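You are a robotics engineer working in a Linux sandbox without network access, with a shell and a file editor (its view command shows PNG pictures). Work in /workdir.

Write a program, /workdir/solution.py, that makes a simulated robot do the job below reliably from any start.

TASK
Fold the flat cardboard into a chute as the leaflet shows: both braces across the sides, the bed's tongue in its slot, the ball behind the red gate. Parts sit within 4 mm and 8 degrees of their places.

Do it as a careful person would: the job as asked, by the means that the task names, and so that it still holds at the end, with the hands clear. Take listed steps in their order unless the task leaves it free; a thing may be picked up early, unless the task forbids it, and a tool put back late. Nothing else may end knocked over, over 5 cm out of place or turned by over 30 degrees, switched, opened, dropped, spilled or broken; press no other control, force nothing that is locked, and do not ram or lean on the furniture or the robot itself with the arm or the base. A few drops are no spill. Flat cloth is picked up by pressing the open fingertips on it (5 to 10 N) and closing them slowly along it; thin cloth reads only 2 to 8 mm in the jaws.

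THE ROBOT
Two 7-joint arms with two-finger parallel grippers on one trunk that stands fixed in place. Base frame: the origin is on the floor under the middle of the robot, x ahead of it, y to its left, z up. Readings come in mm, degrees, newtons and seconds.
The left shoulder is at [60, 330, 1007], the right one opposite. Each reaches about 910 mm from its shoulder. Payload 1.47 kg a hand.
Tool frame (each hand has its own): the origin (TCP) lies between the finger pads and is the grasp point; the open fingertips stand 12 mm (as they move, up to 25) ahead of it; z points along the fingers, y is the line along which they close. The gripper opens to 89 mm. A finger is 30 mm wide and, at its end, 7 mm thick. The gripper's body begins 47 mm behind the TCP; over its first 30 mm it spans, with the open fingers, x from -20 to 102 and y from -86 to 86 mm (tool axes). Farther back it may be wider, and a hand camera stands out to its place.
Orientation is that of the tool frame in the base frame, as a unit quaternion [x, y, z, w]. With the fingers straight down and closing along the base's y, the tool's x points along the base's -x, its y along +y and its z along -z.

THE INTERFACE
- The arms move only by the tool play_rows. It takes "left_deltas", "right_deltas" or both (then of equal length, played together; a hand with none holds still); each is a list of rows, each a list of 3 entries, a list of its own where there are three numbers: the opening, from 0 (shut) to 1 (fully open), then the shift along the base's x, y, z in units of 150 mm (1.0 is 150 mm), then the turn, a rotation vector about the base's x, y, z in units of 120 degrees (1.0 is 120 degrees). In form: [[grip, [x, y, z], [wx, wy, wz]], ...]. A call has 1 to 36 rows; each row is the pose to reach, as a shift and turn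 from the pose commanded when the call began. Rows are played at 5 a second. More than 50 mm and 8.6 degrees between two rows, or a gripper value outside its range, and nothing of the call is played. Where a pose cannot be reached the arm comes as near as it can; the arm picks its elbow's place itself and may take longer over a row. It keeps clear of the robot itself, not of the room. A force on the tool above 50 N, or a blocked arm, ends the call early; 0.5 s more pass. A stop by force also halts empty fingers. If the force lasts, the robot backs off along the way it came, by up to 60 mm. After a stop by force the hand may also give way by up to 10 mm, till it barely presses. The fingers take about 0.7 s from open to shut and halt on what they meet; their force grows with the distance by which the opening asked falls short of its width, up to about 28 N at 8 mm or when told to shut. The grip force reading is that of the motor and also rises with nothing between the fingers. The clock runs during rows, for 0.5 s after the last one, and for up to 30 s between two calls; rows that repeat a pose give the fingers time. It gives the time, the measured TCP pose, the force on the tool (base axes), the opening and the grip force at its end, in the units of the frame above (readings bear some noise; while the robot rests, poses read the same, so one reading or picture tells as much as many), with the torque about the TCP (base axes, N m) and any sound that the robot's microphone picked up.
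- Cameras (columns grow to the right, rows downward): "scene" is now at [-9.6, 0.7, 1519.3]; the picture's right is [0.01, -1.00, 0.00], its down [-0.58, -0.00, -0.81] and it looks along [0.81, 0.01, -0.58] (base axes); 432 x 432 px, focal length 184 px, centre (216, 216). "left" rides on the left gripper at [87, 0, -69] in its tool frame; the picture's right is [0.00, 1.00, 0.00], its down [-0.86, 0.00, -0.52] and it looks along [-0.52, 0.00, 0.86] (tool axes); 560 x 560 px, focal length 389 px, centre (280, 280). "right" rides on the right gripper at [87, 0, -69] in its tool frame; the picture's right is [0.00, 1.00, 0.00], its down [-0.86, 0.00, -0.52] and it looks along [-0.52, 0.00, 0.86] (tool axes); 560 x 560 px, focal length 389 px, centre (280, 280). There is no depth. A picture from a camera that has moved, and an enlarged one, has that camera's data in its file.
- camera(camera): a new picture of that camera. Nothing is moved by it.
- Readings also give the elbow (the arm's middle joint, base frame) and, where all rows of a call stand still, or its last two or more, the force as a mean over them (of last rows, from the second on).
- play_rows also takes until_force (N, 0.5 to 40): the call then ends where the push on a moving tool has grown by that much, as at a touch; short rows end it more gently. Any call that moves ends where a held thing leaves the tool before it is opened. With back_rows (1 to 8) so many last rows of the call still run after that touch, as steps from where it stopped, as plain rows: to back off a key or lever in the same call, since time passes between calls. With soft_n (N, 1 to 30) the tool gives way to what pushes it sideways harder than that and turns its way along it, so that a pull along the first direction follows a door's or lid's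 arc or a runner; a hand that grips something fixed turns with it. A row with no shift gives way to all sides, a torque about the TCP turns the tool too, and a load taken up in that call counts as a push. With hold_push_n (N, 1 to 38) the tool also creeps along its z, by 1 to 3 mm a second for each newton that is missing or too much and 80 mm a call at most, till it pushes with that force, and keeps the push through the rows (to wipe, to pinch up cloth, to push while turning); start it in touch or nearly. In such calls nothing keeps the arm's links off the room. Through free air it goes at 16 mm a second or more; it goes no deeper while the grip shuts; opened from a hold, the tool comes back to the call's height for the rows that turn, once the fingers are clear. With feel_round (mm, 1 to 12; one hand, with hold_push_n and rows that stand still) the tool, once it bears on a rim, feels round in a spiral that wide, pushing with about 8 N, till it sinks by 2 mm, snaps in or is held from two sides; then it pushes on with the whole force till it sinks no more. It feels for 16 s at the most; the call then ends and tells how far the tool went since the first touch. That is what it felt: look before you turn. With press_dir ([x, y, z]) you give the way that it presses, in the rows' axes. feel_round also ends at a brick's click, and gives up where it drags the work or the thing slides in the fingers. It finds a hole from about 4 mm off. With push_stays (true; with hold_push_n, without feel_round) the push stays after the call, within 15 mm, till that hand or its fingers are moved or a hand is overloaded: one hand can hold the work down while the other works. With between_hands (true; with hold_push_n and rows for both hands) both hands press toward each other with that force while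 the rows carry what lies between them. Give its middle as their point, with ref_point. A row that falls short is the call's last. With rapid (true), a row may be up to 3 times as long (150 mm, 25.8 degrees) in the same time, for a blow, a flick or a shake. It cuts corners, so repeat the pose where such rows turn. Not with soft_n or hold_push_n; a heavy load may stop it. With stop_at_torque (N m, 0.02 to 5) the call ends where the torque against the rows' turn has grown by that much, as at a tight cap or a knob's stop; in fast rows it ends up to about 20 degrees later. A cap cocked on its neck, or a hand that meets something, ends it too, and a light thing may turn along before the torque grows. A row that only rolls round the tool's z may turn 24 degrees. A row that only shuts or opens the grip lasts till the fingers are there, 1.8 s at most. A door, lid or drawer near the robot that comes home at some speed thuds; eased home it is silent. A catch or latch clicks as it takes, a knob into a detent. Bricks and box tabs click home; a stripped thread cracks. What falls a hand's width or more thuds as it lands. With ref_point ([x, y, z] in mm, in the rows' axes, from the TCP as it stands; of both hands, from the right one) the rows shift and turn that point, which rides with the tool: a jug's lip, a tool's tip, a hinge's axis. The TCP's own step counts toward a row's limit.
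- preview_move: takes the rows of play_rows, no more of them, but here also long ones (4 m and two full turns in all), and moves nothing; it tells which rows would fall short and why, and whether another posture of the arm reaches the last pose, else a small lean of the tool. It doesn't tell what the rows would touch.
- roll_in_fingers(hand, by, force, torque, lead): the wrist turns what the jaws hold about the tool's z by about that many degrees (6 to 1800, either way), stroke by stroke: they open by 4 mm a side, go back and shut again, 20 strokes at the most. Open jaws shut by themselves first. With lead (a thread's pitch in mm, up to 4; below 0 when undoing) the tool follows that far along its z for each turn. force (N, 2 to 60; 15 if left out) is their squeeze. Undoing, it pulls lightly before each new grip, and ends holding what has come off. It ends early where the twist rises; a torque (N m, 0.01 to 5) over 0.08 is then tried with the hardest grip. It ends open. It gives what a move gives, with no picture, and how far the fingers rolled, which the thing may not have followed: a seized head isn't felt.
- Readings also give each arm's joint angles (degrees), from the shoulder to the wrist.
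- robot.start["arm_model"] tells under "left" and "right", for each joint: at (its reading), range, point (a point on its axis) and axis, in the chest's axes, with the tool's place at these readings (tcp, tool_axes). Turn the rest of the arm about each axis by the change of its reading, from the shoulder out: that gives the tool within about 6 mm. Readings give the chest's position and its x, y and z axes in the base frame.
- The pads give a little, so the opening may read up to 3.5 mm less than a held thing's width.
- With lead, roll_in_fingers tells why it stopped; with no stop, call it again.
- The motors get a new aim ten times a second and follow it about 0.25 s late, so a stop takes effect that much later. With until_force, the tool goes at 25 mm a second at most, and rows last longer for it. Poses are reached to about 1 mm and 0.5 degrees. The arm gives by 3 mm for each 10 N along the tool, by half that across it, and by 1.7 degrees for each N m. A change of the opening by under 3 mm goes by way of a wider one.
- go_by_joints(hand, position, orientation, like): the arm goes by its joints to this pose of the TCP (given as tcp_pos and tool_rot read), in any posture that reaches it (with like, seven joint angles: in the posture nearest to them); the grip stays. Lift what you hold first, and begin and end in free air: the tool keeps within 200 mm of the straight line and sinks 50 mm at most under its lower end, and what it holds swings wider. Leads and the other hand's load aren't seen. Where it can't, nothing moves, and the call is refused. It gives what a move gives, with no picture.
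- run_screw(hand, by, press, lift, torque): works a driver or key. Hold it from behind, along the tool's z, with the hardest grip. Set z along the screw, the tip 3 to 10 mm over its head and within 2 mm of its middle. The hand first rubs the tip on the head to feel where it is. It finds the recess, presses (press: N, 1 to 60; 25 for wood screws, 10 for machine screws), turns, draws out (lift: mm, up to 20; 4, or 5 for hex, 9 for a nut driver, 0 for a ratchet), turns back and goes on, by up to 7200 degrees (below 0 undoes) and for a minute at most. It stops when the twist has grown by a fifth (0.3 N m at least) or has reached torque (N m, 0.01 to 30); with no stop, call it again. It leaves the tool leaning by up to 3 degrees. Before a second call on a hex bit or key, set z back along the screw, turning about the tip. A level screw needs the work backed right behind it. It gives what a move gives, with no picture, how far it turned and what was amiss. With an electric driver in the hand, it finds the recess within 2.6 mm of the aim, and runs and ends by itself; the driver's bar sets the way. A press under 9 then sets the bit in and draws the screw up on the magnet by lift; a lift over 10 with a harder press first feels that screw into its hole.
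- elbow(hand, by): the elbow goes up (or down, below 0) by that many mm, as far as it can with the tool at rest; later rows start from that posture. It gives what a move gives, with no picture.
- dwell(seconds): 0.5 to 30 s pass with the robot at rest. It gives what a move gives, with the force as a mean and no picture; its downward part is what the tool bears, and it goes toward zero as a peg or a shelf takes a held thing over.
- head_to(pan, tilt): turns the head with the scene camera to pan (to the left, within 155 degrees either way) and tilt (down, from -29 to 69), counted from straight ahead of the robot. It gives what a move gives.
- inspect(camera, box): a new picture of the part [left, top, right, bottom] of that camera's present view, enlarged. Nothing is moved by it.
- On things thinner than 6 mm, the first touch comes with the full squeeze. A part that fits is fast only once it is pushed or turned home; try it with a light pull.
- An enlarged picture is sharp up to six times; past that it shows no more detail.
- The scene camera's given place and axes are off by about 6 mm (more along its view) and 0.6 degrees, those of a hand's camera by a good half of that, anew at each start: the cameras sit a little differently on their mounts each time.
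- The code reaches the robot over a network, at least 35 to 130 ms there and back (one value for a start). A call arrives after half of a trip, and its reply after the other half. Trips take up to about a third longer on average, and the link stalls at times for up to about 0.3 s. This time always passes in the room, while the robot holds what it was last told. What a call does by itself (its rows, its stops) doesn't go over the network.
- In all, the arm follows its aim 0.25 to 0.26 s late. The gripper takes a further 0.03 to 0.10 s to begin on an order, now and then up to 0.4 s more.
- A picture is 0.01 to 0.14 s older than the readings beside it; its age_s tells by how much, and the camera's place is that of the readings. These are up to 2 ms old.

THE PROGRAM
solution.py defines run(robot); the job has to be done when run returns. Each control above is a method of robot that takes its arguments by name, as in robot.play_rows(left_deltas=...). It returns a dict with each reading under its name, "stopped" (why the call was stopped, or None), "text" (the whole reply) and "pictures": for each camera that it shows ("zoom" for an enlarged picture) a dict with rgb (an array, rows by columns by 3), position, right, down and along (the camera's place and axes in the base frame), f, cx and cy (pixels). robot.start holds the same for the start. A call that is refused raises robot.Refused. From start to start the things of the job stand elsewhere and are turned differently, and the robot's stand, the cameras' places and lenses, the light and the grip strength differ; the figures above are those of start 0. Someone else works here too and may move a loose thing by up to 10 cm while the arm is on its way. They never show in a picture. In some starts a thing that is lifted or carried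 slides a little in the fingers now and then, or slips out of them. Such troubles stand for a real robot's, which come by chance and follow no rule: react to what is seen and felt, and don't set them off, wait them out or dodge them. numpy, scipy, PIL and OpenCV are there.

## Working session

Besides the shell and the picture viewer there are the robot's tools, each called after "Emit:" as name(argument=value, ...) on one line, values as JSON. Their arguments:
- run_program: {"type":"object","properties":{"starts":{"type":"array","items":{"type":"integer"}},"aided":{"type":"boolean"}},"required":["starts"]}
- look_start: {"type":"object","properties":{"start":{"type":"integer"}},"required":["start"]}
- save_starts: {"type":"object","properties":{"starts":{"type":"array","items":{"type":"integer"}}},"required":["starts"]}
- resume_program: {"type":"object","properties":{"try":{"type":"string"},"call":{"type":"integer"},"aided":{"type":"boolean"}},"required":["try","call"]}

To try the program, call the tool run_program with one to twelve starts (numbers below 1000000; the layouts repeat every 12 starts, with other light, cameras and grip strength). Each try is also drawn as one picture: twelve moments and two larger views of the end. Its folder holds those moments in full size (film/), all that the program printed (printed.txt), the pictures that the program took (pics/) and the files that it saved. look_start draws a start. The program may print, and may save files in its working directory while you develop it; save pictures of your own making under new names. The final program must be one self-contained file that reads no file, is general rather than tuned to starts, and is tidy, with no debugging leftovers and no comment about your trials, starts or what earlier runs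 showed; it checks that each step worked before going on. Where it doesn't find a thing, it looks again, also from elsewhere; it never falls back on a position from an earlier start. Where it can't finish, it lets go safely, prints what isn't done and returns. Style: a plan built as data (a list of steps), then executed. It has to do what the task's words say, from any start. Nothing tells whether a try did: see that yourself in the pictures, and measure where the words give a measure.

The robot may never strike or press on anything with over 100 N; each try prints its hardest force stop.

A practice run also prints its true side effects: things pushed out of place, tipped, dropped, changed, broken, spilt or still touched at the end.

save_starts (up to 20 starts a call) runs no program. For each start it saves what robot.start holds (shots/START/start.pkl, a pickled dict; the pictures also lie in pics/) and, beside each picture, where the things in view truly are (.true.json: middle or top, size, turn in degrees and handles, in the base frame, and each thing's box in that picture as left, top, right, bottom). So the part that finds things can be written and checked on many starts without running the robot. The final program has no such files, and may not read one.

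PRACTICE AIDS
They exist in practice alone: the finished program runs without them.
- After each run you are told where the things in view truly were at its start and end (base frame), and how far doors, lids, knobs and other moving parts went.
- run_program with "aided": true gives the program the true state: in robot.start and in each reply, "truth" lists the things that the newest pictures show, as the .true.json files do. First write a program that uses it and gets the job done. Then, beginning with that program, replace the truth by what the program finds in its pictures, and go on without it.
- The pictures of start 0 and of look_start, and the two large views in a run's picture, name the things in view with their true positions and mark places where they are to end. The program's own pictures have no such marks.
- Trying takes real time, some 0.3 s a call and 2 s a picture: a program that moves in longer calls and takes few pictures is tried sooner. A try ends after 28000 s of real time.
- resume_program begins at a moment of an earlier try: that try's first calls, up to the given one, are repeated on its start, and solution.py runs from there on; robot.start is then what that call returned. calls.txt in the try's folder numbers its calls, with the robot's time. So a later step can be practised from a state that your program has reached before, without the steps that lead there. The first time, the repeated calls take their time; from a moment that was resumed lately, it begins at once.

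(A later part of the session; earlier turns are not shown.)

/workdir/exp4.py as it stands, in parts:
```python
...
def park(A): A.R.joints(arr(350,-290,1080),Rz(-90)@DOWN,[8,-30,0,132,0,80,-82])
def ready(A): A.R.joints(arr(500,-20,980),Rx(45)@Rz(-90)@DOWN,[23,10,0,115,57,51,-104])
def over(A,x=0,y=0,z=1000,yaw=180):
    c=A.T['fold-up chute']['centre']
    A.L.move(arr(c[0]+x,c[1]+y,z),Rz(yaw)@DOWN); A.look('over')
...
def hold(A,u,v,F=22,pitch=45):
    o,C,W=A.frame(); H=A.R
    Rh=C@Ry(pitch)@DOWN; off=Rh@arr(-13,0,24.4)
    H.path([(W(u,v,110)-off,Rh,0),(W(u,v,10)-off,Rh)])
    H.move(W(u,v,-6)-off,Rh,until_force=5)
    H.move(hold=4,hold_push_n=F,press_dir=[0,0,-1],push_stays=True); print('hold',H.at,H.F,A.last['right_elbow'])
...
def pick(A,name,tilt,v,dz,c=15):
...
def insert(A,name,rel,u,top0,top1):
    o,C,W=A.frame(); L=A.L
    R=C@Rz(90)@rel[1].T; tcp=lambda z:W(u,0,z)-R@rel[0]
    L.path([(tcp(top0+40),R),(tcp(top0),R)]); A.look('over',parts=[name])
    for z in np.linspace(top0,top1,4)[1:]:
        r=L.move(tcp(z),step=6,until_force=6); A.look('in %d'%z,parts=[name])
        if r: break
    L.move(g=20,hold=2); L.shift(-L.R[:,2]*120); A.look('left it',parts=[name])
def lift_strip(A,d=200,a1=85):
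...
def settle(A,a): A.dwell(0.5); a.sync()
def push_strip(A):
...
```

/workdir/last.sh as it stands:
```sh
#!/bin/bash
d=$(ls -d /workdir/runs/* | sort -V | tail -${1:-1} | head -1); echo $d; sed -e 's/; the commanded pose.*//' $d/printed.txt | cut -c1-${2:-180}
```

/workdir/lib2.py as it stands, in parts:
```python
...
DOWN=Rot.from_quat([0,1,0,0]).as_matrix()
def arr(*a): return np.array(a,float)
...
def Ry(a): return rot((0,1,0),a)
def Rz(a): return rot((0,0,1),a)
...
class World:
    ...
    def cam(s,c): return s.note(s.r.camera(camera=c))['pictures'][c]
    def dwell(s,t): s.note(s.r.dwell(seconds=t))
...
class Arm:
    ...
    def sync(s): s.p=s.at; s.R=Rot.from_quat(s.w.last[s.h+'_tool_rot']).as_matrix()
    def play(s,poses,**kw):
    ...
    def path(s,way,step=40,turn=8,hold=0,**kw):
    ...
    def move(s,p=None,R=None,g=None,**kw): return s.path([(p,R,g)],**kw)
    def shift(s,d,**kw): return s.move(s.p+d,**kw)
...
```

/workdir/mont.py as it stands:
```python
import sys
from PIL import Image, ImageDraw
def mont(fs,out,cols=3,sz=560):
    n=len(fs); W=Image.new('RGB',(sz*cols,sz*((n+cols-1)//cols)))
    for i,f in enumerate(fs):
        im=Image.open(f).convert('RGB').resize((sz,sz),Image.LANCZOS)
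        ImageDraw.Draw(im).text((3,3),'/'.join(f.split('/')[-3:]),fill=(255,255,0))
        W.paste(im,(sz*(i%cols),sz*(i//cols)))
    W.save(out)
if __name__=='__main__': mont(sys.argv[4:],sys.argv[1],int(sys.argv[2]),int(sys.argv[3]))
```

```bash
cd /workdir; cat runs/024_start11/solution.py; cat runs/025_start11/solution.py; cat runs/029_start11/solution.py; cat runs/030_start11/solution.py; cat runs/030_start11/printed.txt | cut -c1-200; ls runs/030_start11/pics | tail -30; cat lib.py
```

```text
import sys; sys.path.insert(0,'/workdir')
from exp3 import *
def run(robot):
    A=Arms(robot)
    survey(A)
    prefold(A)
    hold(A,90,12)
    fold(A,-1)
    A.move('right',A.p('right')+[0,0,20])
    hold(A,90,-12)
    fold(A,1)
    A.move('right',A.p('right')+[0,-60,150]); look(A,'end'); A.cam('right')
    park(A); A.cam('right'); A.cam('scene')
    rel=pick(A,'tall brace',35,-38,8)
    A.move('left',arr(520,330,1000)); A.cam('left')
    squeeze(A); A.cam('left')
    insert(A,'tall brace',rel,-100,190,67)
import sys; sys.path.insert(0,'/workdir')
from exp3 import *
def run(robot):
    A=Arms(robot)
    A.move('left',A.p('left')+[0,0,80])
    unsqueeze(A); A.cam('scene'); over(A,0,-150); over(A,0,100)
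    rel=pick(A,'low brace',22,-32.5,6)
    A.move('left',arr(520,250,1000)); A.cam('left')
    insert(A,'low brace',rel,10,115,30)
    over(A,0,100)
    A.move('left',arr(550,560,1000),Rz(-90)@DOWN); A.cam('left')
    lift_strip(A)
import sys; sys.path.insert(0,'/workdir')
from exp4 import *
def run(robot):
    A=World(robot); L,H=A.L,A.R
    L.shift([0,0,80])
    H.move(H.p+H.R[:,2]*3,g=72,hold=1); H.shift(-H.R[:,2]*120); park(A)
    A.cam('scene'); over(A,0,-150); over(A,0,100)
    rel=pick(A,'low brace',22,-32,15)
    L.move(arr(520,250,1000)); A.cam('left')
    insert(A,'low brace',rel,10,115,30)
    over(A,0,100); over(A,0,350,yaw=270)
    ready(A); hold(A,75,0)
    lift_strip(A)
import sys; sys.path.insert(0,'/workdir')
from exp4 import *
def run(robot):
    A=World(robot); L,H=A.L,A.R
    L.shift([0,0,80])
    H.move(H.p+H.R[:,2]*3,g=72,hold=1); H.shift(-H.R[:,2]*120); park(A)
    L.move(arr(600,-50,1000),Ry(-22)@Rz(180)@DOWN); A.cam('left')
    rel=pick(A,'low brace',22,-32,15)
    L.move(arr(520,250,1000)); A.cam('left')
    insert(A,'low brace',rel,10,115,30)
    over(A,0,100); over(A,0,350,yaw=270)
    ready(A); hold(A,75,0)
    lift_strip(A)
joints right [9.3, -36.5, -1.0, 130.6, -0.6, 85.5, -81.3] [-71.6, -354.6, 1274.2] [-0.1  0.   0.1] None
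at        L [687.  -59.9 781.6] [0.  0.2 0. ] 29.9 elb 1130 | [552.0, 203.0, 741.0] -89.0 0 [88.7, 88.9, 0.0, -0.0] ([742.0, -64.0, 767.0], -9.0, 0)
gripped   L [687.  -59.7 781.3] [ 0.   0.9 -0.2] 2.6 elb 1130 | [552.0, 203.0, 741.0] -89.0 0 [88.7, 88.9, 0.0, -0.0] ([741.0, -68.0, 767.0], -9.0, 0)
lifting   L [688.  -58.9 798.1] [-1.  -0.3 -0.3] 2.6 elb 1139 | [552.0, 203.0, 741.0] -89.0 0 [88.7, 88.9, 0.0, -0.0] ([742.0, -68.0, 784.0], -9.0, 0)
lifted    L [688.4 -57.  930.2] [ 0.3 -0.8 -0.7] 2.6 elb 1185 | [552.0, 203.0, 741.0] -89.0 0 [88.7, 88.9, 0.0, -0.0] ([743.0, -66.0, 916.0], -9.0, 0)
over      L [496.6 190.2 851.9] [-0.1  0.5  0.5] 2.6 elb 1301 | [552.0, 203.0, 741.0] -89.0 0 [88.7, 88.9, 0.0, -0.0] ([551.0, 191.0, 838.0], 1.0, 0)
in 86     L [498.  189.8 826.8] [0.1 0.1 0.8] 2.6 elb 1295 | [552.0, 201.0, 741.0] -89.0 0 [89.3, 88.3, 0.0, -0.0] ([553.0, 191.0, 812.0], 1.0, 0)
in 58     L [498.5 189.7 799.3] [0.3 0.  0.1] 2.6 elb 1287 | [552.0, 201.0, 741.0] -89.0 0 [89.3, 88.3, 0.0, -0.0] ([553.0, 190.0, 785.0], 1.0, 0)
in 30     L [497.8 188.1 771.8] [0.2 0.6 3.7] 2.6 elb 1274 | [553.0, 199.0, 741.0] -89.0 0 [89.2, 88.4, 0.0, -0.0] ([553.0, 189.0, 758.0], 1.0, 0)
left it   L [449.6 190.2 881.9] [-0.2  0.1 -0.1] 19.9 elb 1299 | [553.0, 199.0, 741.0] -89.0 0 [89.2, 88.4, 0.0, -0.0] ([553.0, 189.0, 758.0], 1.0, 0)
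over      L [553.2 295.2 997.9] [ 0.  -0.8  0.9] 19.9 elb 1293 | [553.0, 199.0, 741.0] -89.0 0 [89.2, 88.4, 0.0, -0.0]
over      L [ 553.7  545.4 1000.4] [ 0.3 -0.5  1.4] 19.9 elb 1261 | [553.0, 199.0, 741.0] -89.0 0 [89.2, 88.4, 0.0, -0.0]
joints right [17.4, 3.1, 4.7, 121.3, 56.3, 51.6, -103.3] [125.1, -306.5, 1297.2] [-0.1  0.2 -0.1] None
hold [556.8 118.2 770.1] [-5.7 -6.6 21.3] [281.8, -220.6, 1178.5]
pinch [544.7 608.9 763. ] [-1.7 -1.7  4.6] 50.3
45        L [549.4 515.4 952.3] [-1.1  1.8  0.7] 50.3 elb 1160 | [556.0, 202.0, 741.0] -89.0 0 [89.1, 88.5, 40.1, 6.3]
up        L [ 552.6  337.6 1021.3] [-2.6  0.9  1.4] 50.3 elb 1017 | [556.0, 203.0, 741.0] -89.0 0 [89.1, 88.5, 40.1, 5.7]
up        L [ 552.6  337.6 1021.3] [-2.6  0.9  1.4] 50.3 elb 1017 | [556.0, 203.0, 741.0] -89.0 0 [89.1, 88.5, 40.1, 5.8]
let go    L [ 552.4  337.3 1021.5] [ 0.5 -0.2 -0.5] 70.0 elb 1017 | [556.0, 203.0, 741.0] -89.0 0 [89.1, 88.5, 24.2, -2.0]
let go    L [ 552.4  337.3 1021.5] [ 0.5 -0.2 -0.5] 70.0 elb 1017 | [556.0, 203.0, 741.0] -89.0 0 [89.1, 88.5, 24.2, -2.0]
rest      L [ 545.   604.  1159.8] [-0.9  0.3  0.1] 70.0 elb 1232 | [556.0, 203.0, 741.0] -89.0 0 [89.1, 88.5, 24.2, -2.0]
151_left.json
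151_left.png
153_left.json
153_left.png
155_left.json
155_left.png
157_left.json
157_left.png
160_left.json
160_left.png
163_left.json
163_left.png
165_left.json
165_left.png
167_left.json
167_left.png
179_left.json
179_left.png
181_left.json
181_left.png
182_scene.json
182_scene.png
185_left.json
185_left.png
186_scene.json
186_scene.png
188_left.json
188_left.png
189_scene.json
189_scene.png
import numpy as np, math
from scipy.spatial.transform import Rotation as Rot
np.set_printoptions(precision=1,suppress=True,linewidth=160)
DOWN=Rot.from_quat([0,1,0,0]).as_matrix()
def Rz(a): return Rot.from_euler('z',a,degrees=True).as_matrix()
def Ry(a): return Rot.from_euler('y',a,degrees=True).as_matrix()
def Rx(a): return Rot.from_euler('x',a,degrees=True).as_matrix()
def arr(*a): return np.array(a,float)
def split(h,R):
    z=R[:,2]; ax=np.cross([0,0,-1],z); n=np.linalg.norm(ax)
    sw=ax/n*np.degrees(np.arctan2(n,-z[2])) if n>1e-9 else np.zeros(3)
    M=Rot.from_rotvec(-sw,degrees=True).as_matrix()@R@DOWN.T
    y=np.degrees(np.arctan2(M[1,0],M[0,0]))
    return sw,((y+25)%360-25 if h=='left' else (y-25)%360-335)
def join(sw,y): return Rot.from_rotvec(sw,degrees=True).as_matrix()@Rz(y)@DOWN
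class Arms:
    def __init__(s,robot):
        s.r=robot; s.last=robot.start; s.T={}
        s.g={h:min(1,robot.start[h+'_width']/88.7) for h in('left','right')}
        s.note(robot.start)
    def note(s,r):
        if 'left_tcp_pos' in r: s.last=r
        for t in r.get('truth',[]) if isinstance(r.get('truth',[]),list) else r['truth']['things']: s.T[t['name']]=t
        return r
    def p(s,h): return np.array(s.last[h+'_tcp_pos'],float)
    def R(s,h): return Rot.from_quat(s.last[h+'_tool_rot']).as_matrix()
    def F(s,h): return np.array(s.last[h+'_wrist_force'],float)
    def rows(s,h,way,step=40,astep=8):
        p,R,g=s.p(h),s.R(h),s.g[h]; out=[]
        for w in way:
            p1=p if w[0] is None else np.array(w[0],float); R1=R if len(w)<2 or w[1] is None else w[1]; g1=g if len(w)<3 or w[2] is None else w[2]
            (a,ya),(b,yb)=split(h,R),split(h,R1)
            n=max(1,math.ceil(max(np.linalg.norm(p1-p)/step,(np.linalg.norm(b-a)**2+(abs(yb-ya)*1.2)**2)**.5/astep)))
            for i in range(1,n+1):
                f=i/n; out.append((p+(p1-p)*f,join(a+(b-a)*f,ya+(yb-ya)*f),g+(g1-g)*f))
            p,R,g=p1,R1,g1
        return out
    def play(s,h,out,**kw):
        p0,R0=s.p(h),s.R(h)
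        while out:
            c,out=out[:36],out[36:]
            k=next((i for i,w in enumerate(c) if Rot.from_matrix(w[1]@R0.T).magnitude()>2.8),36)
            c,out=c[:k],c[k:]+out
            rows=[[float(np.clip(g,0,1)),list((p-p0)/150),list(Rot.from_matrix(R@R0.T).as_rotvec(degrees=True)/120)] for p,R,g in c]
            p0,R0,s.g[h]=c[-1]
            r=s.note(s.r.play_rows(**{h+'_deltas':rows},**kw))
            for l in r['text'].split('\n'):
                if 'reach' in l or 'sound' in l or 'heard' in l: print('  !',l)
            if r['stopped']:
                print('  STOP',r['stopped']); break
        return s.last
    def path(s,h,way,step=40,astep=8,**kw): return s.play(h,s.rows(h,way,step,astep),**kw)
    def move(s,h,p=None,R=None,g=None,hold=0,**kw): return s.path(h,[(p,R,g)]*(1+hold),**kw)
    def grip(s,h,g): return s.play(h,[(s.p(h),s.R(h),g)])
    def cam(s,c): return s.note(s.r.camera(camera=c))['pictures'][c]
    def zoom(s,c,P,half):
        k=s.r.start['pictures'][c] if c=='scene' else s.handcam(c)
        d=np.array(P)-k['position']; z=d@np.array(k['along'])
        x=k['cx']+k['f']*(d@np.array(k['right']))/z; y=k['cy']+k['f']*(d@np.array(k['down']))/z; w=half*k['f']/z
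        return s.note(s.r.inspect(camera=c,box=[int(np.clip(a,0,432 if c=='scene' else 560)) for a in (x-w,y-w,x+w,y+w)]))
    def handcam(s,h):
        R=s.R(h); return dict(position=s.p(h)+R@arr(87,0,-69),right=R@arr(0,1,0),down=R@arr(-.8565,0,-.516),along=R@arr(-.516,0,.8565),f=389,cx=280,cy=280)
    def st(s,tag=''):
        print(tag,'| L',s.p('left'),s.F('left'),s.last['left_width'],'| R',s.p('right'),s.F('right'),s.last['right_width'])
    def tru(s):
        T=s.T; c=T['fold-up chute']
        print('   truth',c['centre'],c['yaw'],c['tilt'],[(k[14:],T[k]['now']) for k in sorted(T) if 'now' in T[k]])
    def frame(s):
        T=s.T; c=T['fold-up chute']
        o=np.array(c['centre'],float); o[2]=740
        return o,Rz(c['yaw'])
```

```bash
cd /workdir; ls runs/*/pics/*zoom* 2>/dev/null | head; ls pics; ls runs/026_start4/pics | head -40; cat runs/026_start4/solution.py; cat runs/028_start4/solution.py;  cat runs/028_start4/printed.txt | cut -c1-200
```

```text
runs/002_start8/pics/003_zoom.png
runs/002_start8/pics/007_zoom.png
runs/026_start4/pics/008_zoom.json
runs/026_start4/pics/008_zoom.png
runs/026_start4/pics/009_zoom.json
runs/026_start4/pics/009_zoom.png
runs/026_start4/pics/015_zoom.json
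runs/026_start4/pics/015_zoom.png
runs/026_start4/pics/021_zoom.json
runs/026_start4/pics/021_zoom.png
000_left.json
000_left.png
000_right.json
000_right.png
000_scene.json
000_scene.png
004_left.json
004_left.png
005_scene.json
005_scene.png
007_left.json
007_left.png
008_zoom.json
008_zoom.png
009_zoom.json
009_zoom.png
014_left.json
014_left.png
015_zoom.json
015_zoom.png
020_left.json
020_left.png
021_zoom.json
021_zoom.png
025_left.json
025_left.png
026_zoom.json
026_zoom.png
import sys; sys.path.insert(0,'/workdir')
from exp3 import *
def aim(A,h,P,cam,yaw):
    d=arr(*P)-cam; d/=np.linalg.norm(d)
    x=arr(np.cos(np.radians(yaw)),np.sin(np.radians(yaw)),0)
    right=np.cross(d,x); right/=np.linalg.norm(right); down=np.cross(d,right)
    M=np.array([[0,1,0],[-.8565,0,-.516],[-.516,0,.8565]])
    R=np.array([right,down,d]).T@M
    A.move(h,cam-R@arr(87,0,-69),R,1)
def run(robot):
    A=Arms(robot)
    survey(A); o,C,y=frame(A)
    A.move('left',o+C@arr(-380,0,170),C@DOWN); A.cam('left'); A.zoom('left',o+C@arr(-455,0,3),50); A.zoom('left',o+C@arr(-350,0,3),140)
    print([ (k,v) for k,v in A.T.items() if 'chute' in k])
    park(A)
    for n in ('red gate','low brace','tall brace'):
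        P=arr(*A.T[n]['centre'])
        A.move('left',P+arr(0,120,200),Rz(-90)@DOWN)
        A.move('left',P+arr(0,110,50 if n!='tall brace' else 90),Rx(-25)@Rz(-90)@DOWN); A.cam('left'); A.zoom('left',P,70); print(A.T[n])
        A.move('left',P+arr(0,120,200),Rz(-90)@DOWN)
import sys; sys.path.insert(0,'/workdir')
from exp3 import *
def run(robot):
    A=Arms(robot); h='left'
    c=A.p(h); Rc=A.R(h)
    def go(d,w=(0,0,0),n=None,hold=0):
        nonlocal c,Rc
        d=arr(*d); w=arr(*w); n=n or int(max(np.linalg.norm(d)/40,np.linalg.norm(w)/8))+1
        r=A.note(robot.play_rows(left_deltas=[[1,list(d*min(k,n)/n/150),list(w*min(k,n)/n/120)] for k in range(1,n+1+hold)]))
        c=c+d; Rc=Rot.from_rotvec(w,degrees=True).as_matrix()@Rc
        print(d,w,n,hold,'err',A.p(h)-c,Rot.from_matrix(A.R(h)@Rc.T).as_rotvec(degrees=True).round(2).tolist(),r['stopped'])
    go((0,0,0),(0,0,90)); go((0,0,0),(0,0,90)); go((150,0,-100),(0,-30,0)); go((0,0,0),hold=3); go((0,0,0),hold=10)
    for d in [(0,0,-40),(0,0,-40),(0,0,40),(0,0,40),(0,20,0),(0,-20,0),(20,0,0),(-20,0,0)]: go(d,n=6)
    for d in [(1,0,0)]*3+[(-1,0,0)]*3+[(0,1,0)]*3+[(0,-1,0)]*3+[(0,0,1)]*3+[(0,0,-1)]*3: go(d)
    go((130,-330,-50)); go((0,0,0),hold=3)
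    for d in [(0,0,-40),(0,0,20),(0,0,100)]: go(d,n=6)
    go((-130,330,0)); go((0,0,0),hold=3)
    for i in range(4): go((0,0,-20),n=5)
[0. 0. 0.] [ 0.  0. 90.] 12 0 err [0.2 0.2 0. ] [0.0, 0.0, 0.32] None
[0. 0. 0.] [ 0.  0. 90.] 12 0 err [ 0.3  0.3 -0.3] [-0.11, 0.11, 0.11] None
[ 150.    0. -100.] [  0. -30.   0.] 5 0 err [-0.2  0.5  0.8] [-0.28, 0.2, 0.16] None
[0. 0. 0.] [0. 0. 0.] 1 3 err [-0.2  0.6  0.9] [-0.28, -0.02, 0.16] None
[0. 0. 0.] [0. 0. 0.] 1 10 err [-0.2  0.6  0.9] [-0.28, 0.09, 0.16] None
[  0.   0. -40.] [0. 0. 0.] 6 0 err [-0.1  0.3  0.4] [-0.28, -0.02, 0.16] None
[  0.   0. -40.] [0. 0. 0.] 6 0 err [-0.3  0.1  0.5] [-0.28, 0.09, 0.16] None
[ 0.  0. 40.] [0. 0. 0.] 6 0 err [-0.3  0.   0.2] [-0.28, -0.02, 0.16] None
[ 0.  0. 40.] [0. 0. 0.] 6 0 err [ 0.2  0.1 -0.1] [-0.28, -0.02, 0.16] None
[ 0. 20.  0.] [0. 0. 0.] 6 0 err [-0.6  0.8  0.4] [-0.31, 0.09, 0.27] None
[  0. -20.   0.] [0. 0. 0.] 6 0 err [0.1 0.4 0.3] [-0.28, -0.02, 0.16] None
[20.  0.  0.] [0. 0. 0.] 6 0 err [0.4 0.4 0.1] [-0.28, 0.09, 0.16] None
[-20.   0.   0.] [0. 0. 0.] 6 0 err [-0.4  0.2 -0.2] [-0.28, -0.02, 0.16] None
[1. 0. 0.] [0. 0. 0.] 1 0 err [-0.2  0.5 -0.1] [-0.28, 0.09, 0.16] None
[1. 0. 0.] [0. 0. 0.] 1 0 err [-0.3  0.5 -0.3] [-0.28, 0.09, 0.16] None
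[1. 0. 0.] [0. 0. 0.] 1 0 err [-0.1 -0.2 -0.4] [-0.28, 0.09, 0.16] None
[-1.  0.  0.] [0. 0. 0.] 1 0 err [-0.2 -0.5 -0.1] [-0.28, 0.09, 0.16] None
[-1.  0.  0.] [0. 0. 0.] 1 0 err [-0.1 -0.5 -0.1] [-0.28, -0.02, 0.16] None
[-1.  0.  0.] [0. 0. 0.] 1 0 err [-0.6  0.3  0. ] [-0.28, 0.09, 0.16] None
[0. 1. 0.] [0. 0. 0.] 1 0 err [-0.5  0.4  0. ] [-0.28, 0.09, 0.16] None
[0. 1. 0.] [0. 0. 0.] 1 0 err [ 0.4  0.6 -0.1] [-0.28, -0.02, 0.16] None
[0. 1. 0.] [0. 0. 0.] 1 0 err [ 0.4 -0.5 -0.2] [-0.28, 0.09, 0.16] None
[ 0. -1.  0.] [0. 0. 0.] 1 0 err [ 0.4  0.5 -0.2] [-0.28, 0.09, 0.16] None
[ 0. -1.  0.] [0. 0. 0.] 1 0 err [0.5 0.  0.1] [-0.28, -0.02, 0.16] None
[ 0. -1.  0.] [0. 0. 0.] 1 0 err [-0.5 -0.2 -0.2] [-0.28, 0.09, 0.16] None
[0. 0. 1.] [0. 0. 0.] 1 0 err [ 0.8 -0.3  0.2] [-0.28, -0.02, 0.16] None
[0. 0. 1.] [0. 0. 0.] 1 0 err [-0.4 -0.3 -0.3] [-0.28, 0.09, 0.16] None
[0. 0. 1.] [0. 0. 0.] 1 0 err [ 0.7  0.3 -0.1] [-0.28, 0.09, 0.16] None
[ 0.  0. -1.] [0. 0. 0.] 1 0 err [-0.5 -0.2 -0.4] [-0.28, 0.09, 0.16] None
[ 0.  0. -1.] [0. 0. 0.] 1 0 err [-0.6 -0.4 -0.3] [-0.28, 0.09, 0.16] None
[ 0.  0. -1.] [0. 0. 0.] 1 0 err [-0.7  0.  -0.4] [-0.28, 0.09, 0.16] None
[ 130. -330.  -50.] [0. 0. 0.] 9 0 err [-0.2 -0.2  1.7] [-0.28, 0.09, 0.16] None
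[0. 0. 0.] [0. 0. 0.] 1 3 err [-0.3 -0.2  0.5] [-0.28, 0.09, 0.16] None
[  0.   0. -40.] [0. 0. 0.] 6 0 err [ 0.  -0.2  0.4] [-0.28, -0.02, 0.16] None
[ 0.  0. 20.] [0. 0. 0.] 6 0 err [-0.2 -0.5  0.5] [-0.28, -0.02, 0.16] None
[  0.   0. 100.] [0. 0. 0.] 6 0 err [ 0.  -0.3  0.1] [-0.28, 0.09, 0.16] None
[-130.  330.    0.] [0. 0. 0.] 9 0 err [-1.1  0.1 -0.2] [-0.39, -0.02, 0.13] None
[0. 0. 0.] [0. 0. 0.] 1 3 err [-0.5 -0.3  0.3] [-0.28, 0.09, 0.16] None
[  0.   0. -20.] [0. 0. 0.] 5 0 err [-0.4 -0.8 -0.6] [-0.28, 0.09, 0.16] None
[  0.   0. -20.] [0. 0. 0.] 5 0 err [-0.3 -0.3  0.4] [-0.28, 0.09, 0.16] None
[  0.   0. -20.] [0. 0. 0.] 5 0 err [-0.1  0.1 -0.2] [-0.28, 0.09, 0.16] None
[  0.   0. -20.] [0. 0. 0.] 5 0 err [ 0.3 -0.1  0.1] [-0.17, 0.09, 0.19] None
```

```bash
cd /workdir; python mont.py m.png 3 560 runs/030_start11/pics/{163_left,165_left,167_left,185_left,186_scene,188_left}.png
```

```text
(no output)
```

View /workdir/m.png

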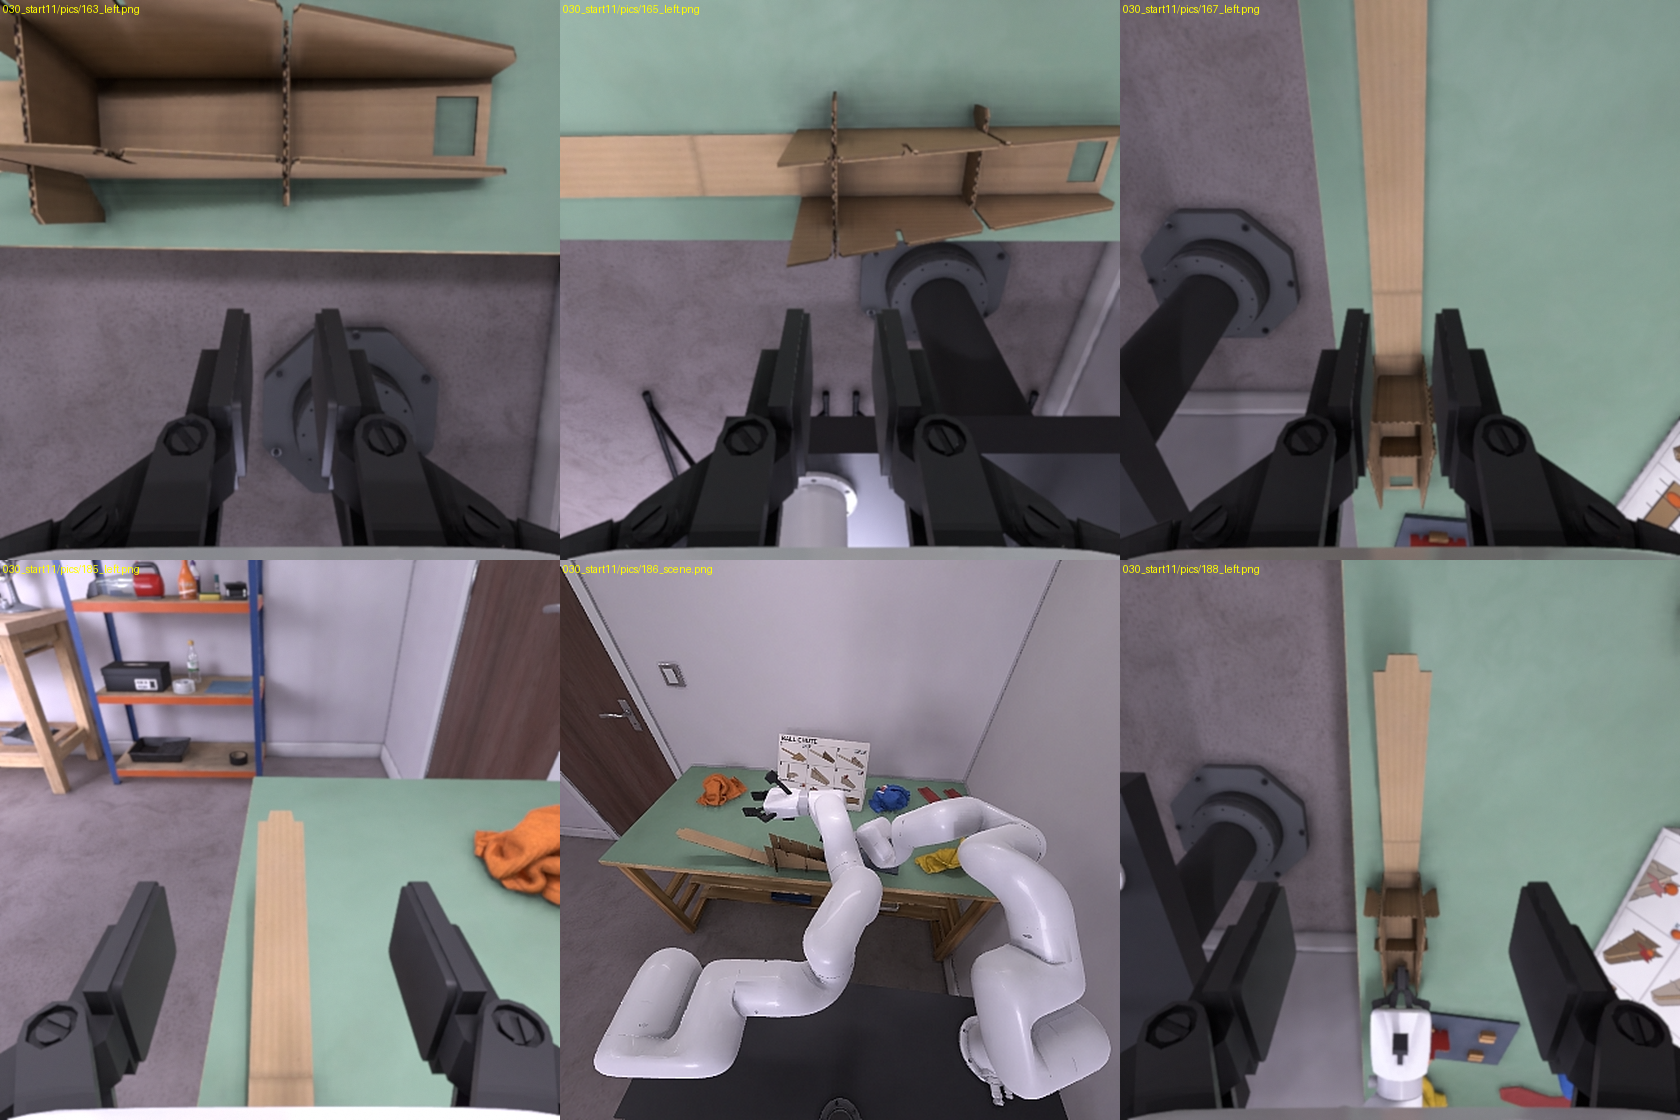

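View /workdir/runs/002_start8/pics/003_zoom.png

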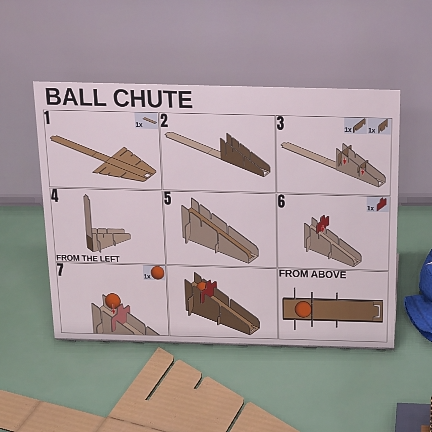

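```bash
cd /workdir; ls runs/002_start8/pics runs/003_start8/pics; python - <<'E'
import json
for f in ['runs/030_start11/pics/188_left.json']:
    print(open(f).read()[:1500])
E
grep -h "long bed" -r shots/*/pics/*.true.json | head -2 | python -c "
import sys,json
for l in sys.stdin:
    for t in json.loads(l)['things']:
        if 'bed' in t['name'] or 'back' in t['name']: print(t)
"
```

```text
runs/002_start8/pics:
003_zoom.png
007_zoom.png
{"position": [544.0, 692.0, 1230.4], "right": [0.9997, 0.0238, -0.0032], "down": [0.0221, -0.8572, 0.5144], "along": [0.0095, -0.5144, -0.8575], "f": 389.3, "cx": 280.0, "cy": 280.0, "age_s": 0.032}
{'name': 'fold-up chute back wall', 'centre': [624.0, 317.0, 741.0], 'moves': 'turns', 'axis': [1.0, 0.08, 0.0], 'pivot': [628.0, 274.0, 741.0], 'now': -0.0, 'shut_open': [90.0, 0.0], 'box': [337, 277, 425, 325]}
{'name': 'fold-up chute long bed', 'centre': [611.0, 486.0, 741.0], 'handles': [[602.0, 612.0, 741.0]], 'moves': 'turns', 'axis': [1.0, 0.08, 0.0], 'pivot': [621.0, 359.0, 741.0], 'now': 0.0, 'shut_open': [109.0, 0.0], 'box': [419, 267, 560, 319]}
{'name': 'fold-up chute back wall', 'centre': [624.0, 317.0, 741.0], 'moves': 'turns', 'axis': [1.0, 0.08, 0.0], 'pivot': [628.0, 274.0, 741.0], 'now': -0.0, 'shut_open': [90.0, 0.0]}
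{'name': 'fold-up chute long bed', 'centre': [611.0, 486.0, 741.0], 'handles': [[602.0, 612.0, 741.0]], 'moves': 'turns', 'axis': [1.0, 0.08, 0.0], 'pivot': [621.0, 359.0, 741.0], 'now': 0.0, 'shut_open': [109.0, 0.0]}ls: cannot access 'runs/003_start8/pics': No such file or directory
```

```bash
cd /workdir; cat > solution.py <<'E'
import sys; sys.path.insert(0,'/workdir')
from exp4 import *
def run(robot):
    A=World(robot); L,H=A.L,A.R
    L.shift([0,0,80])
    H.move(H.p+H.R[:,2]*3,g=72,hold=1); H.shift(-H.R[:,2]*120); park(A)
    L.move(arr(600,-50,1000),Ry(-22)@Rz(180)@DOWN); settle(A,L); A.cam('left')
    rel=pick(A,'low brace',22,-32,15)
    L.move(arr(520,250,1000)); settle(A,L); A.cam('left')
    insert(A,'low brace',rel,10,115,30)
    over(A,0,100); over(A,0,350,yaw=270); settle(A,L)
    ready(A); hold(A,75,0)
    lift_strip(A)
    tcp,lk,c,s=push_strip(A)
    for a,b in [(112,125),(125,140)]:
        L.play([(tcp(-100-200*c(t),81+200*s(t)),L.R,6) for t in np.linspace(a,b,6)],); lk('arc %d'%b)
    A.dwell(10)
    H.sync(); H.shift([0,0,8],step=4); H.shift([0,-120,60]); park(A); lk('free')
    for a,b in [(140,160),(160,180),(180,190)]:
        r=lambda t:np.interp(t,[140,190],[200,165])
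        L.play([(tcp(-100-r(t)*c(t),81+r(t)*s(t)),L.R,6) for t in np.linspace(a,b,10)],); lk('arc %d'%b)
    L.shift([0,0,-40],step=4,until_force=3); lk('down')
    A.dwell(12); lk('held')
E
```

```text
(no output)
```

Emit:
resume_program(try="024_start11", call=110, aided=true)

```text
start 11: the program ran to its end; ended at 299 s after 101 calls; force stops 0; side effects: fr card bed is still touched; picture: runs/032_start11/film.png
truly, at the start (base frame, mm): fold-up chute middle [716.0, 161.0, 741.0], turned -91.0 degrees; tall brace middle [726.0, -132.0, 785.0], turned -8.0 degrees; low brace middle [741.0, -63.0, 767.0], turned -8.0 degrees; red gate middle [613.0, -45.0, 784.0], turned -8.0 degrees; orange ball middle [608.0, -115.0, 771.0], turned -98.0 degrees; fold-up chute near side middle [647.0, 187.0, 741.0], turned to 0.0 degrees (shut 90.0, open 0.0)
truly, at the end (base frame, mm): orange ball middle [607.0, -115.0, 771.0], turned -99.0 degrees; fold-up chute long bed middle [557.0, 187.0, 782.0], turned to 85.6 degrees (shut 109.0, open 0.0); fold-up chute far side middle [583.0, 236.0, 783.0], turned to 90.3 degrees (shut 90.0, open 0.0); fold-up chute near side middle [526.0, 234.0, 783.0], turned to 87.3 degrees (shut 90.0, open 0.0); small parts board middle [671.0, -89.0, 751.0], turned -99.0 degrees; yellow towel middle [625.0, -361.0, 768.0]; chute leaflet middle [1001.0, 205.0, 873.0], turned -96.0 degrees
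truly, parts that move: fold-up chute near side turns from 90 (shut) to 0 (open) degrees: 0 at the start, 0 to 91 on the way, 87.3 at the end; fold-up chute far side turns from 90 (shut) to 0 (open) degrees: 89.8 at the start, 88.7 to 90.7 on the way, 90.3 at the end; fold-up chute back wall turns from 90 (shut) to 0 (open) degrees: 0 at the start, 0 to 111.9 on the way, 111.9 at the end; fold-up chute long bed turns from 109 (shut) to 0 (open) degrees: -0 at the start, -2 to 85.6 on the way, 85.6 at the end
559.5 124.4 770.1] [-6.4 -5.7 23. ] [281.1, -222.4, 1172.9]
pinch [541.8 619.3 762.7] [0.4 0.6 3.3] 50.3
45        L [547.5 524.2 955.5] [-0.7  2.1  0.2] 50.3 elb 1177 | [557.0, 208.0, 741.0] -88.0 0 [87.2, 90.4, 40.9, 5.5]
up        L [ 550.9  344.2 1025.7] [-0.3  0.  -0.7] 50.3 elb 1035 | [556.0, 209.0, 741.0] -88.0 0 [87.2, 90.4, 40.9, 5.0]
up        L [ 550.9  344.2 1025.7] [-0.3  0.  -0.7] 50.3 elb 1035 | [556.0, 209.0, 741.0] -88.0 0 [87.2, 90.4, 40.9, 4.9]
let go    L [ 551.7  344.2 1025.9] [-0.6  0.3 -0.9] 70.0 elb 1038 | [557.0, 209.0, 741.0] -88.0 0 [87.2, 90.4, 23.9, -2.0]
let go    L [ 551.7  344.2 1025.9] [-0.6  0.3 -0.9] 70.0 elb 1038 | [557.0, 209.0, 741.0] -88.0 0 [87.2, 90.4, 23.9, -2.0]
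rest      L [ 541.4  610.  1159.9] [ 0.1  0.9 -0.3] 70.0 elb 1234 | [557.0, 209.0, 741.0] -88.0 0 [87.2, 90.4, 23.9, -2.0]
beside    L [541.2 688.7 865.2] [-0.1  0.1  0.5] 5.3 elb 1184 | [557.0, 209.0, 741.0] -88.0 0 [87.2, 90.4, 23.9, -2.0]
arc 40    L [542.6 617.4 954.9] [-0.3  4.9  4.9] 4.8 elb 1229 | [557.0, 209.0, 741.0] -88.0 0 [87.2, 90.4, 42.2, -1.6]
arc 60    L [ 545.   519.9 1024.2] [-0.6  0.1  0.7] 5.8 elb 1260 | [557.0, 209.0, 741.0] -88.0 0 [87.2, 90.4, 59.0, 3.2]
arc 90    L [ 552.   353.6 1058.9] [ 0.3 -0.6 -0.8] 5.2 elb 1269 | [557.0, 209.0, 741.0] -88.0 0 [87.2, 90.4, 85.3, 7.2]
arc 112   L [ 559.   232.5 1036.4] [-0.3  0.1 -0.9] 5.2 elb 1252 | [557.0, 209.0, 741.0] -88.0 0 [87.2, 90.4, 109.7, 6.8]
arc 125   L [ 559.4  209.  1009.3] [ 0.   0.7 -0.3] 5.2 elb 1242 | [557.0, 209.0, 741.0] -88.0 0 [87.2, 90.4, 111.9, 13.2]
arc 140   L [561.6 170.4 973.8] [ 0.   0.6 -0.1] 5.2 elb 1232 | [557.0, 209.0, 741.0] -88.0 0 [87.2, 90.4, 111.9, 28.3]
joints right [8.8, -36.2, -0.6, 130.4, -0.5, 85.7, -81.7] [-67.1, -352.1, 1273.5] [ 0.3 -0.5 -0.1] None
free      L [561.9 170.2 973.8] [0.4 0.3 0.5] 5.7 elb 1232 | [556.0, 202.0, 742.0] -88.0 0 [87.3, 90.3, 111.9, 26.9]
arc 160   L [560.7 148.2 909. ] [ 0.5 -0.9  0.4] 5.2 elb 1215 | [555.0, 203.0, 741.0] -88.0 0 [87.3, 90.3, 111.9, 47.7]
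arc 180   L [560.2 149.7 845.1] [ 0.6 -0.8  0.4] 5.2 elb 1193 | [555.0, 206.0, 741.0] -88.0 0 [87.3, 90.3, 111.9, 68.6]
arc 190   L [560.5 160.5 816.6] [1.6 0.3 0.5] 5.2 elb 1188 | [555.0, 209.0, 741.0] -88.0 0 [87.3, 90.3, 111.9, 80.7]
down      L [560.6 160.4 804.9] [-0.4 -0.1  0.6] 5.2 elb 1181 | [556.0, 210.0, 741.0] -88.0 0 [87.3, 90.3, 111.9, 85.5]
held      L [561.6 161.2 804.9] [-1.1 -0.7  0.2] 5.7 elb 1181 | [556.0, 211.0, 741.0] -88.0 0 [87.3, 90.3, 111.9, 85.6]
```

```bash
cd /workdir; ./last.sh | head -16; ls runs/032_start11/pics | grep png | tail -24 | tr '\n' ' '
```

```text
/workdir/runs/032_start11
joints right [9.1, -36.0, -1.1, 130.2, -0.3, 85.9, -81.6] [-66.5, -350.7, 1274.7] [ 0.2 -0.4  0.2] None
at        L [683.9 -56.9 782.1] [ 0.8 -0.2 -0.4] 29.9 elb 1137 | [552.0, 203.0, 741.0] -89.0 0 [88.8, 88.7, 0.0, -0.0] ([742.0, -64.0, 767.0], -9.0, 0)
gripped   L [683.9 -57.  782.1] [-0.1  0.2 -0.5] 2.8 elb 1137 | [552.0, 203.0, 741.0] -89.0 0 [88.8, 88.7, 0.0, -0.0] ([741.0, -66.0, 767.0], -9.0, 0)
lifting   L [685.3 -57.1 799.2] [ 0.4 -1.   0.2] 2.8 elb 1144 | [552.0, 203.0, 741.0] -89.0 0 [88.8, 88.7, 0.0, -0.0] ([742.0, -66.0, 769.0], -9.0, 5)
lifted    L [684.5 -54.2 933.1] [-0.1 -1.2  0. ] 2.8 elb 1187 | [552.0, 203.0, 741.0] -89.0 0 [88.8, 88.7, 0.0, -0.0] ([741.0, -63.0, 902.0], -9.0, 6)
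over      L [493.1 193.2 859. ] [-0.4  0.1 -1.1] 2.8 elb 1303 | [552.0, 203.0, 741.0] -89.0 0 [88.8, 88.7, 0.0, -0.0] ([550.0, 194.0, 828.0], 1.0, 6)
in 86     L [494.9 193.9 832.3] [ 0.4  0.5 -0.7] 2.8 elb 1298 | [552.0, 204.0, 741.0] -89.0 0 [88.5, 89.1, 0.0, -0.0] ([552.0, 195.0, 802.0], 1.0, 6)
in 58     L [495.2 194.1 805.2] [ 0.2 -0.3 -0.8] 2.8 elb 1292 | [552.0, 205.0, 741.0] -89.0 0 [88.5, 89.1, 0.0, -0.0] ([552.0, 195.0, 775.0], 1.0, 6)
in 30     L [495.1 192.6 783.7] [-0.5  0.1  1. ] 3.6 elb 1280 | [554.0, 205.0, 741.0] -88.0 0 [87.0, 90.7, 0.0, -0.0] ([554.0, 194.0, 758.0], 2.0, 2)
left it   L [446.4 194.4 895.4] [ 0.5  0.2 -0.6] 19.7 elb 1303 | [554.0, 205.0, 741.0] -88.0 0 [87.1, 90.7, 0.0, -0.0] ([553.0, 195.0, 758.0], 1.0, 0)
over      L [ 553.7  305.5 1000. ] [ 0.  -0.3  0.2] 19.7 elb 1297 | [554.0, 205.0, 741.0] -88.0 0 [87.1, 90.7, 0.0, -0.0]
over      L [ 553.6  556.4 1002.5] [-0.7 -0.6  0.4] 19.7 elb 1265 | [554.0, 205.0, 741.0] -88.0 0 [87.1, 90.7, 0.0, -0.0]
joints right [17.8, 3.3, 4.4, 121.2, 56.1, 51.6, -103.2] [123.4, -305.6, 1296.9] [ 0.1  0.6 -0.8] None
hold [559.5 124.4 770.1] [-6.4 -5.7 23. ] [281.1, -222.4, 1172.9]
pinch [541.8 619.3 762.7] [0.4 0.6 3.3] 50.3
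200_scene.png 201_left.png 203_scene.png 204_left.png 206_scene.png 207_left.png 209_scene.png 210_left.png 212_scene.png 213_left.png 215_scene.png 216_left.png 222_scene.png 223_left.png 225_scene.png 226_left.png 228_scene.png 229_left.png 231_scene.png 232_left.png 234_scene.png 235_left.png 237_scene.png 238_left.png 
```

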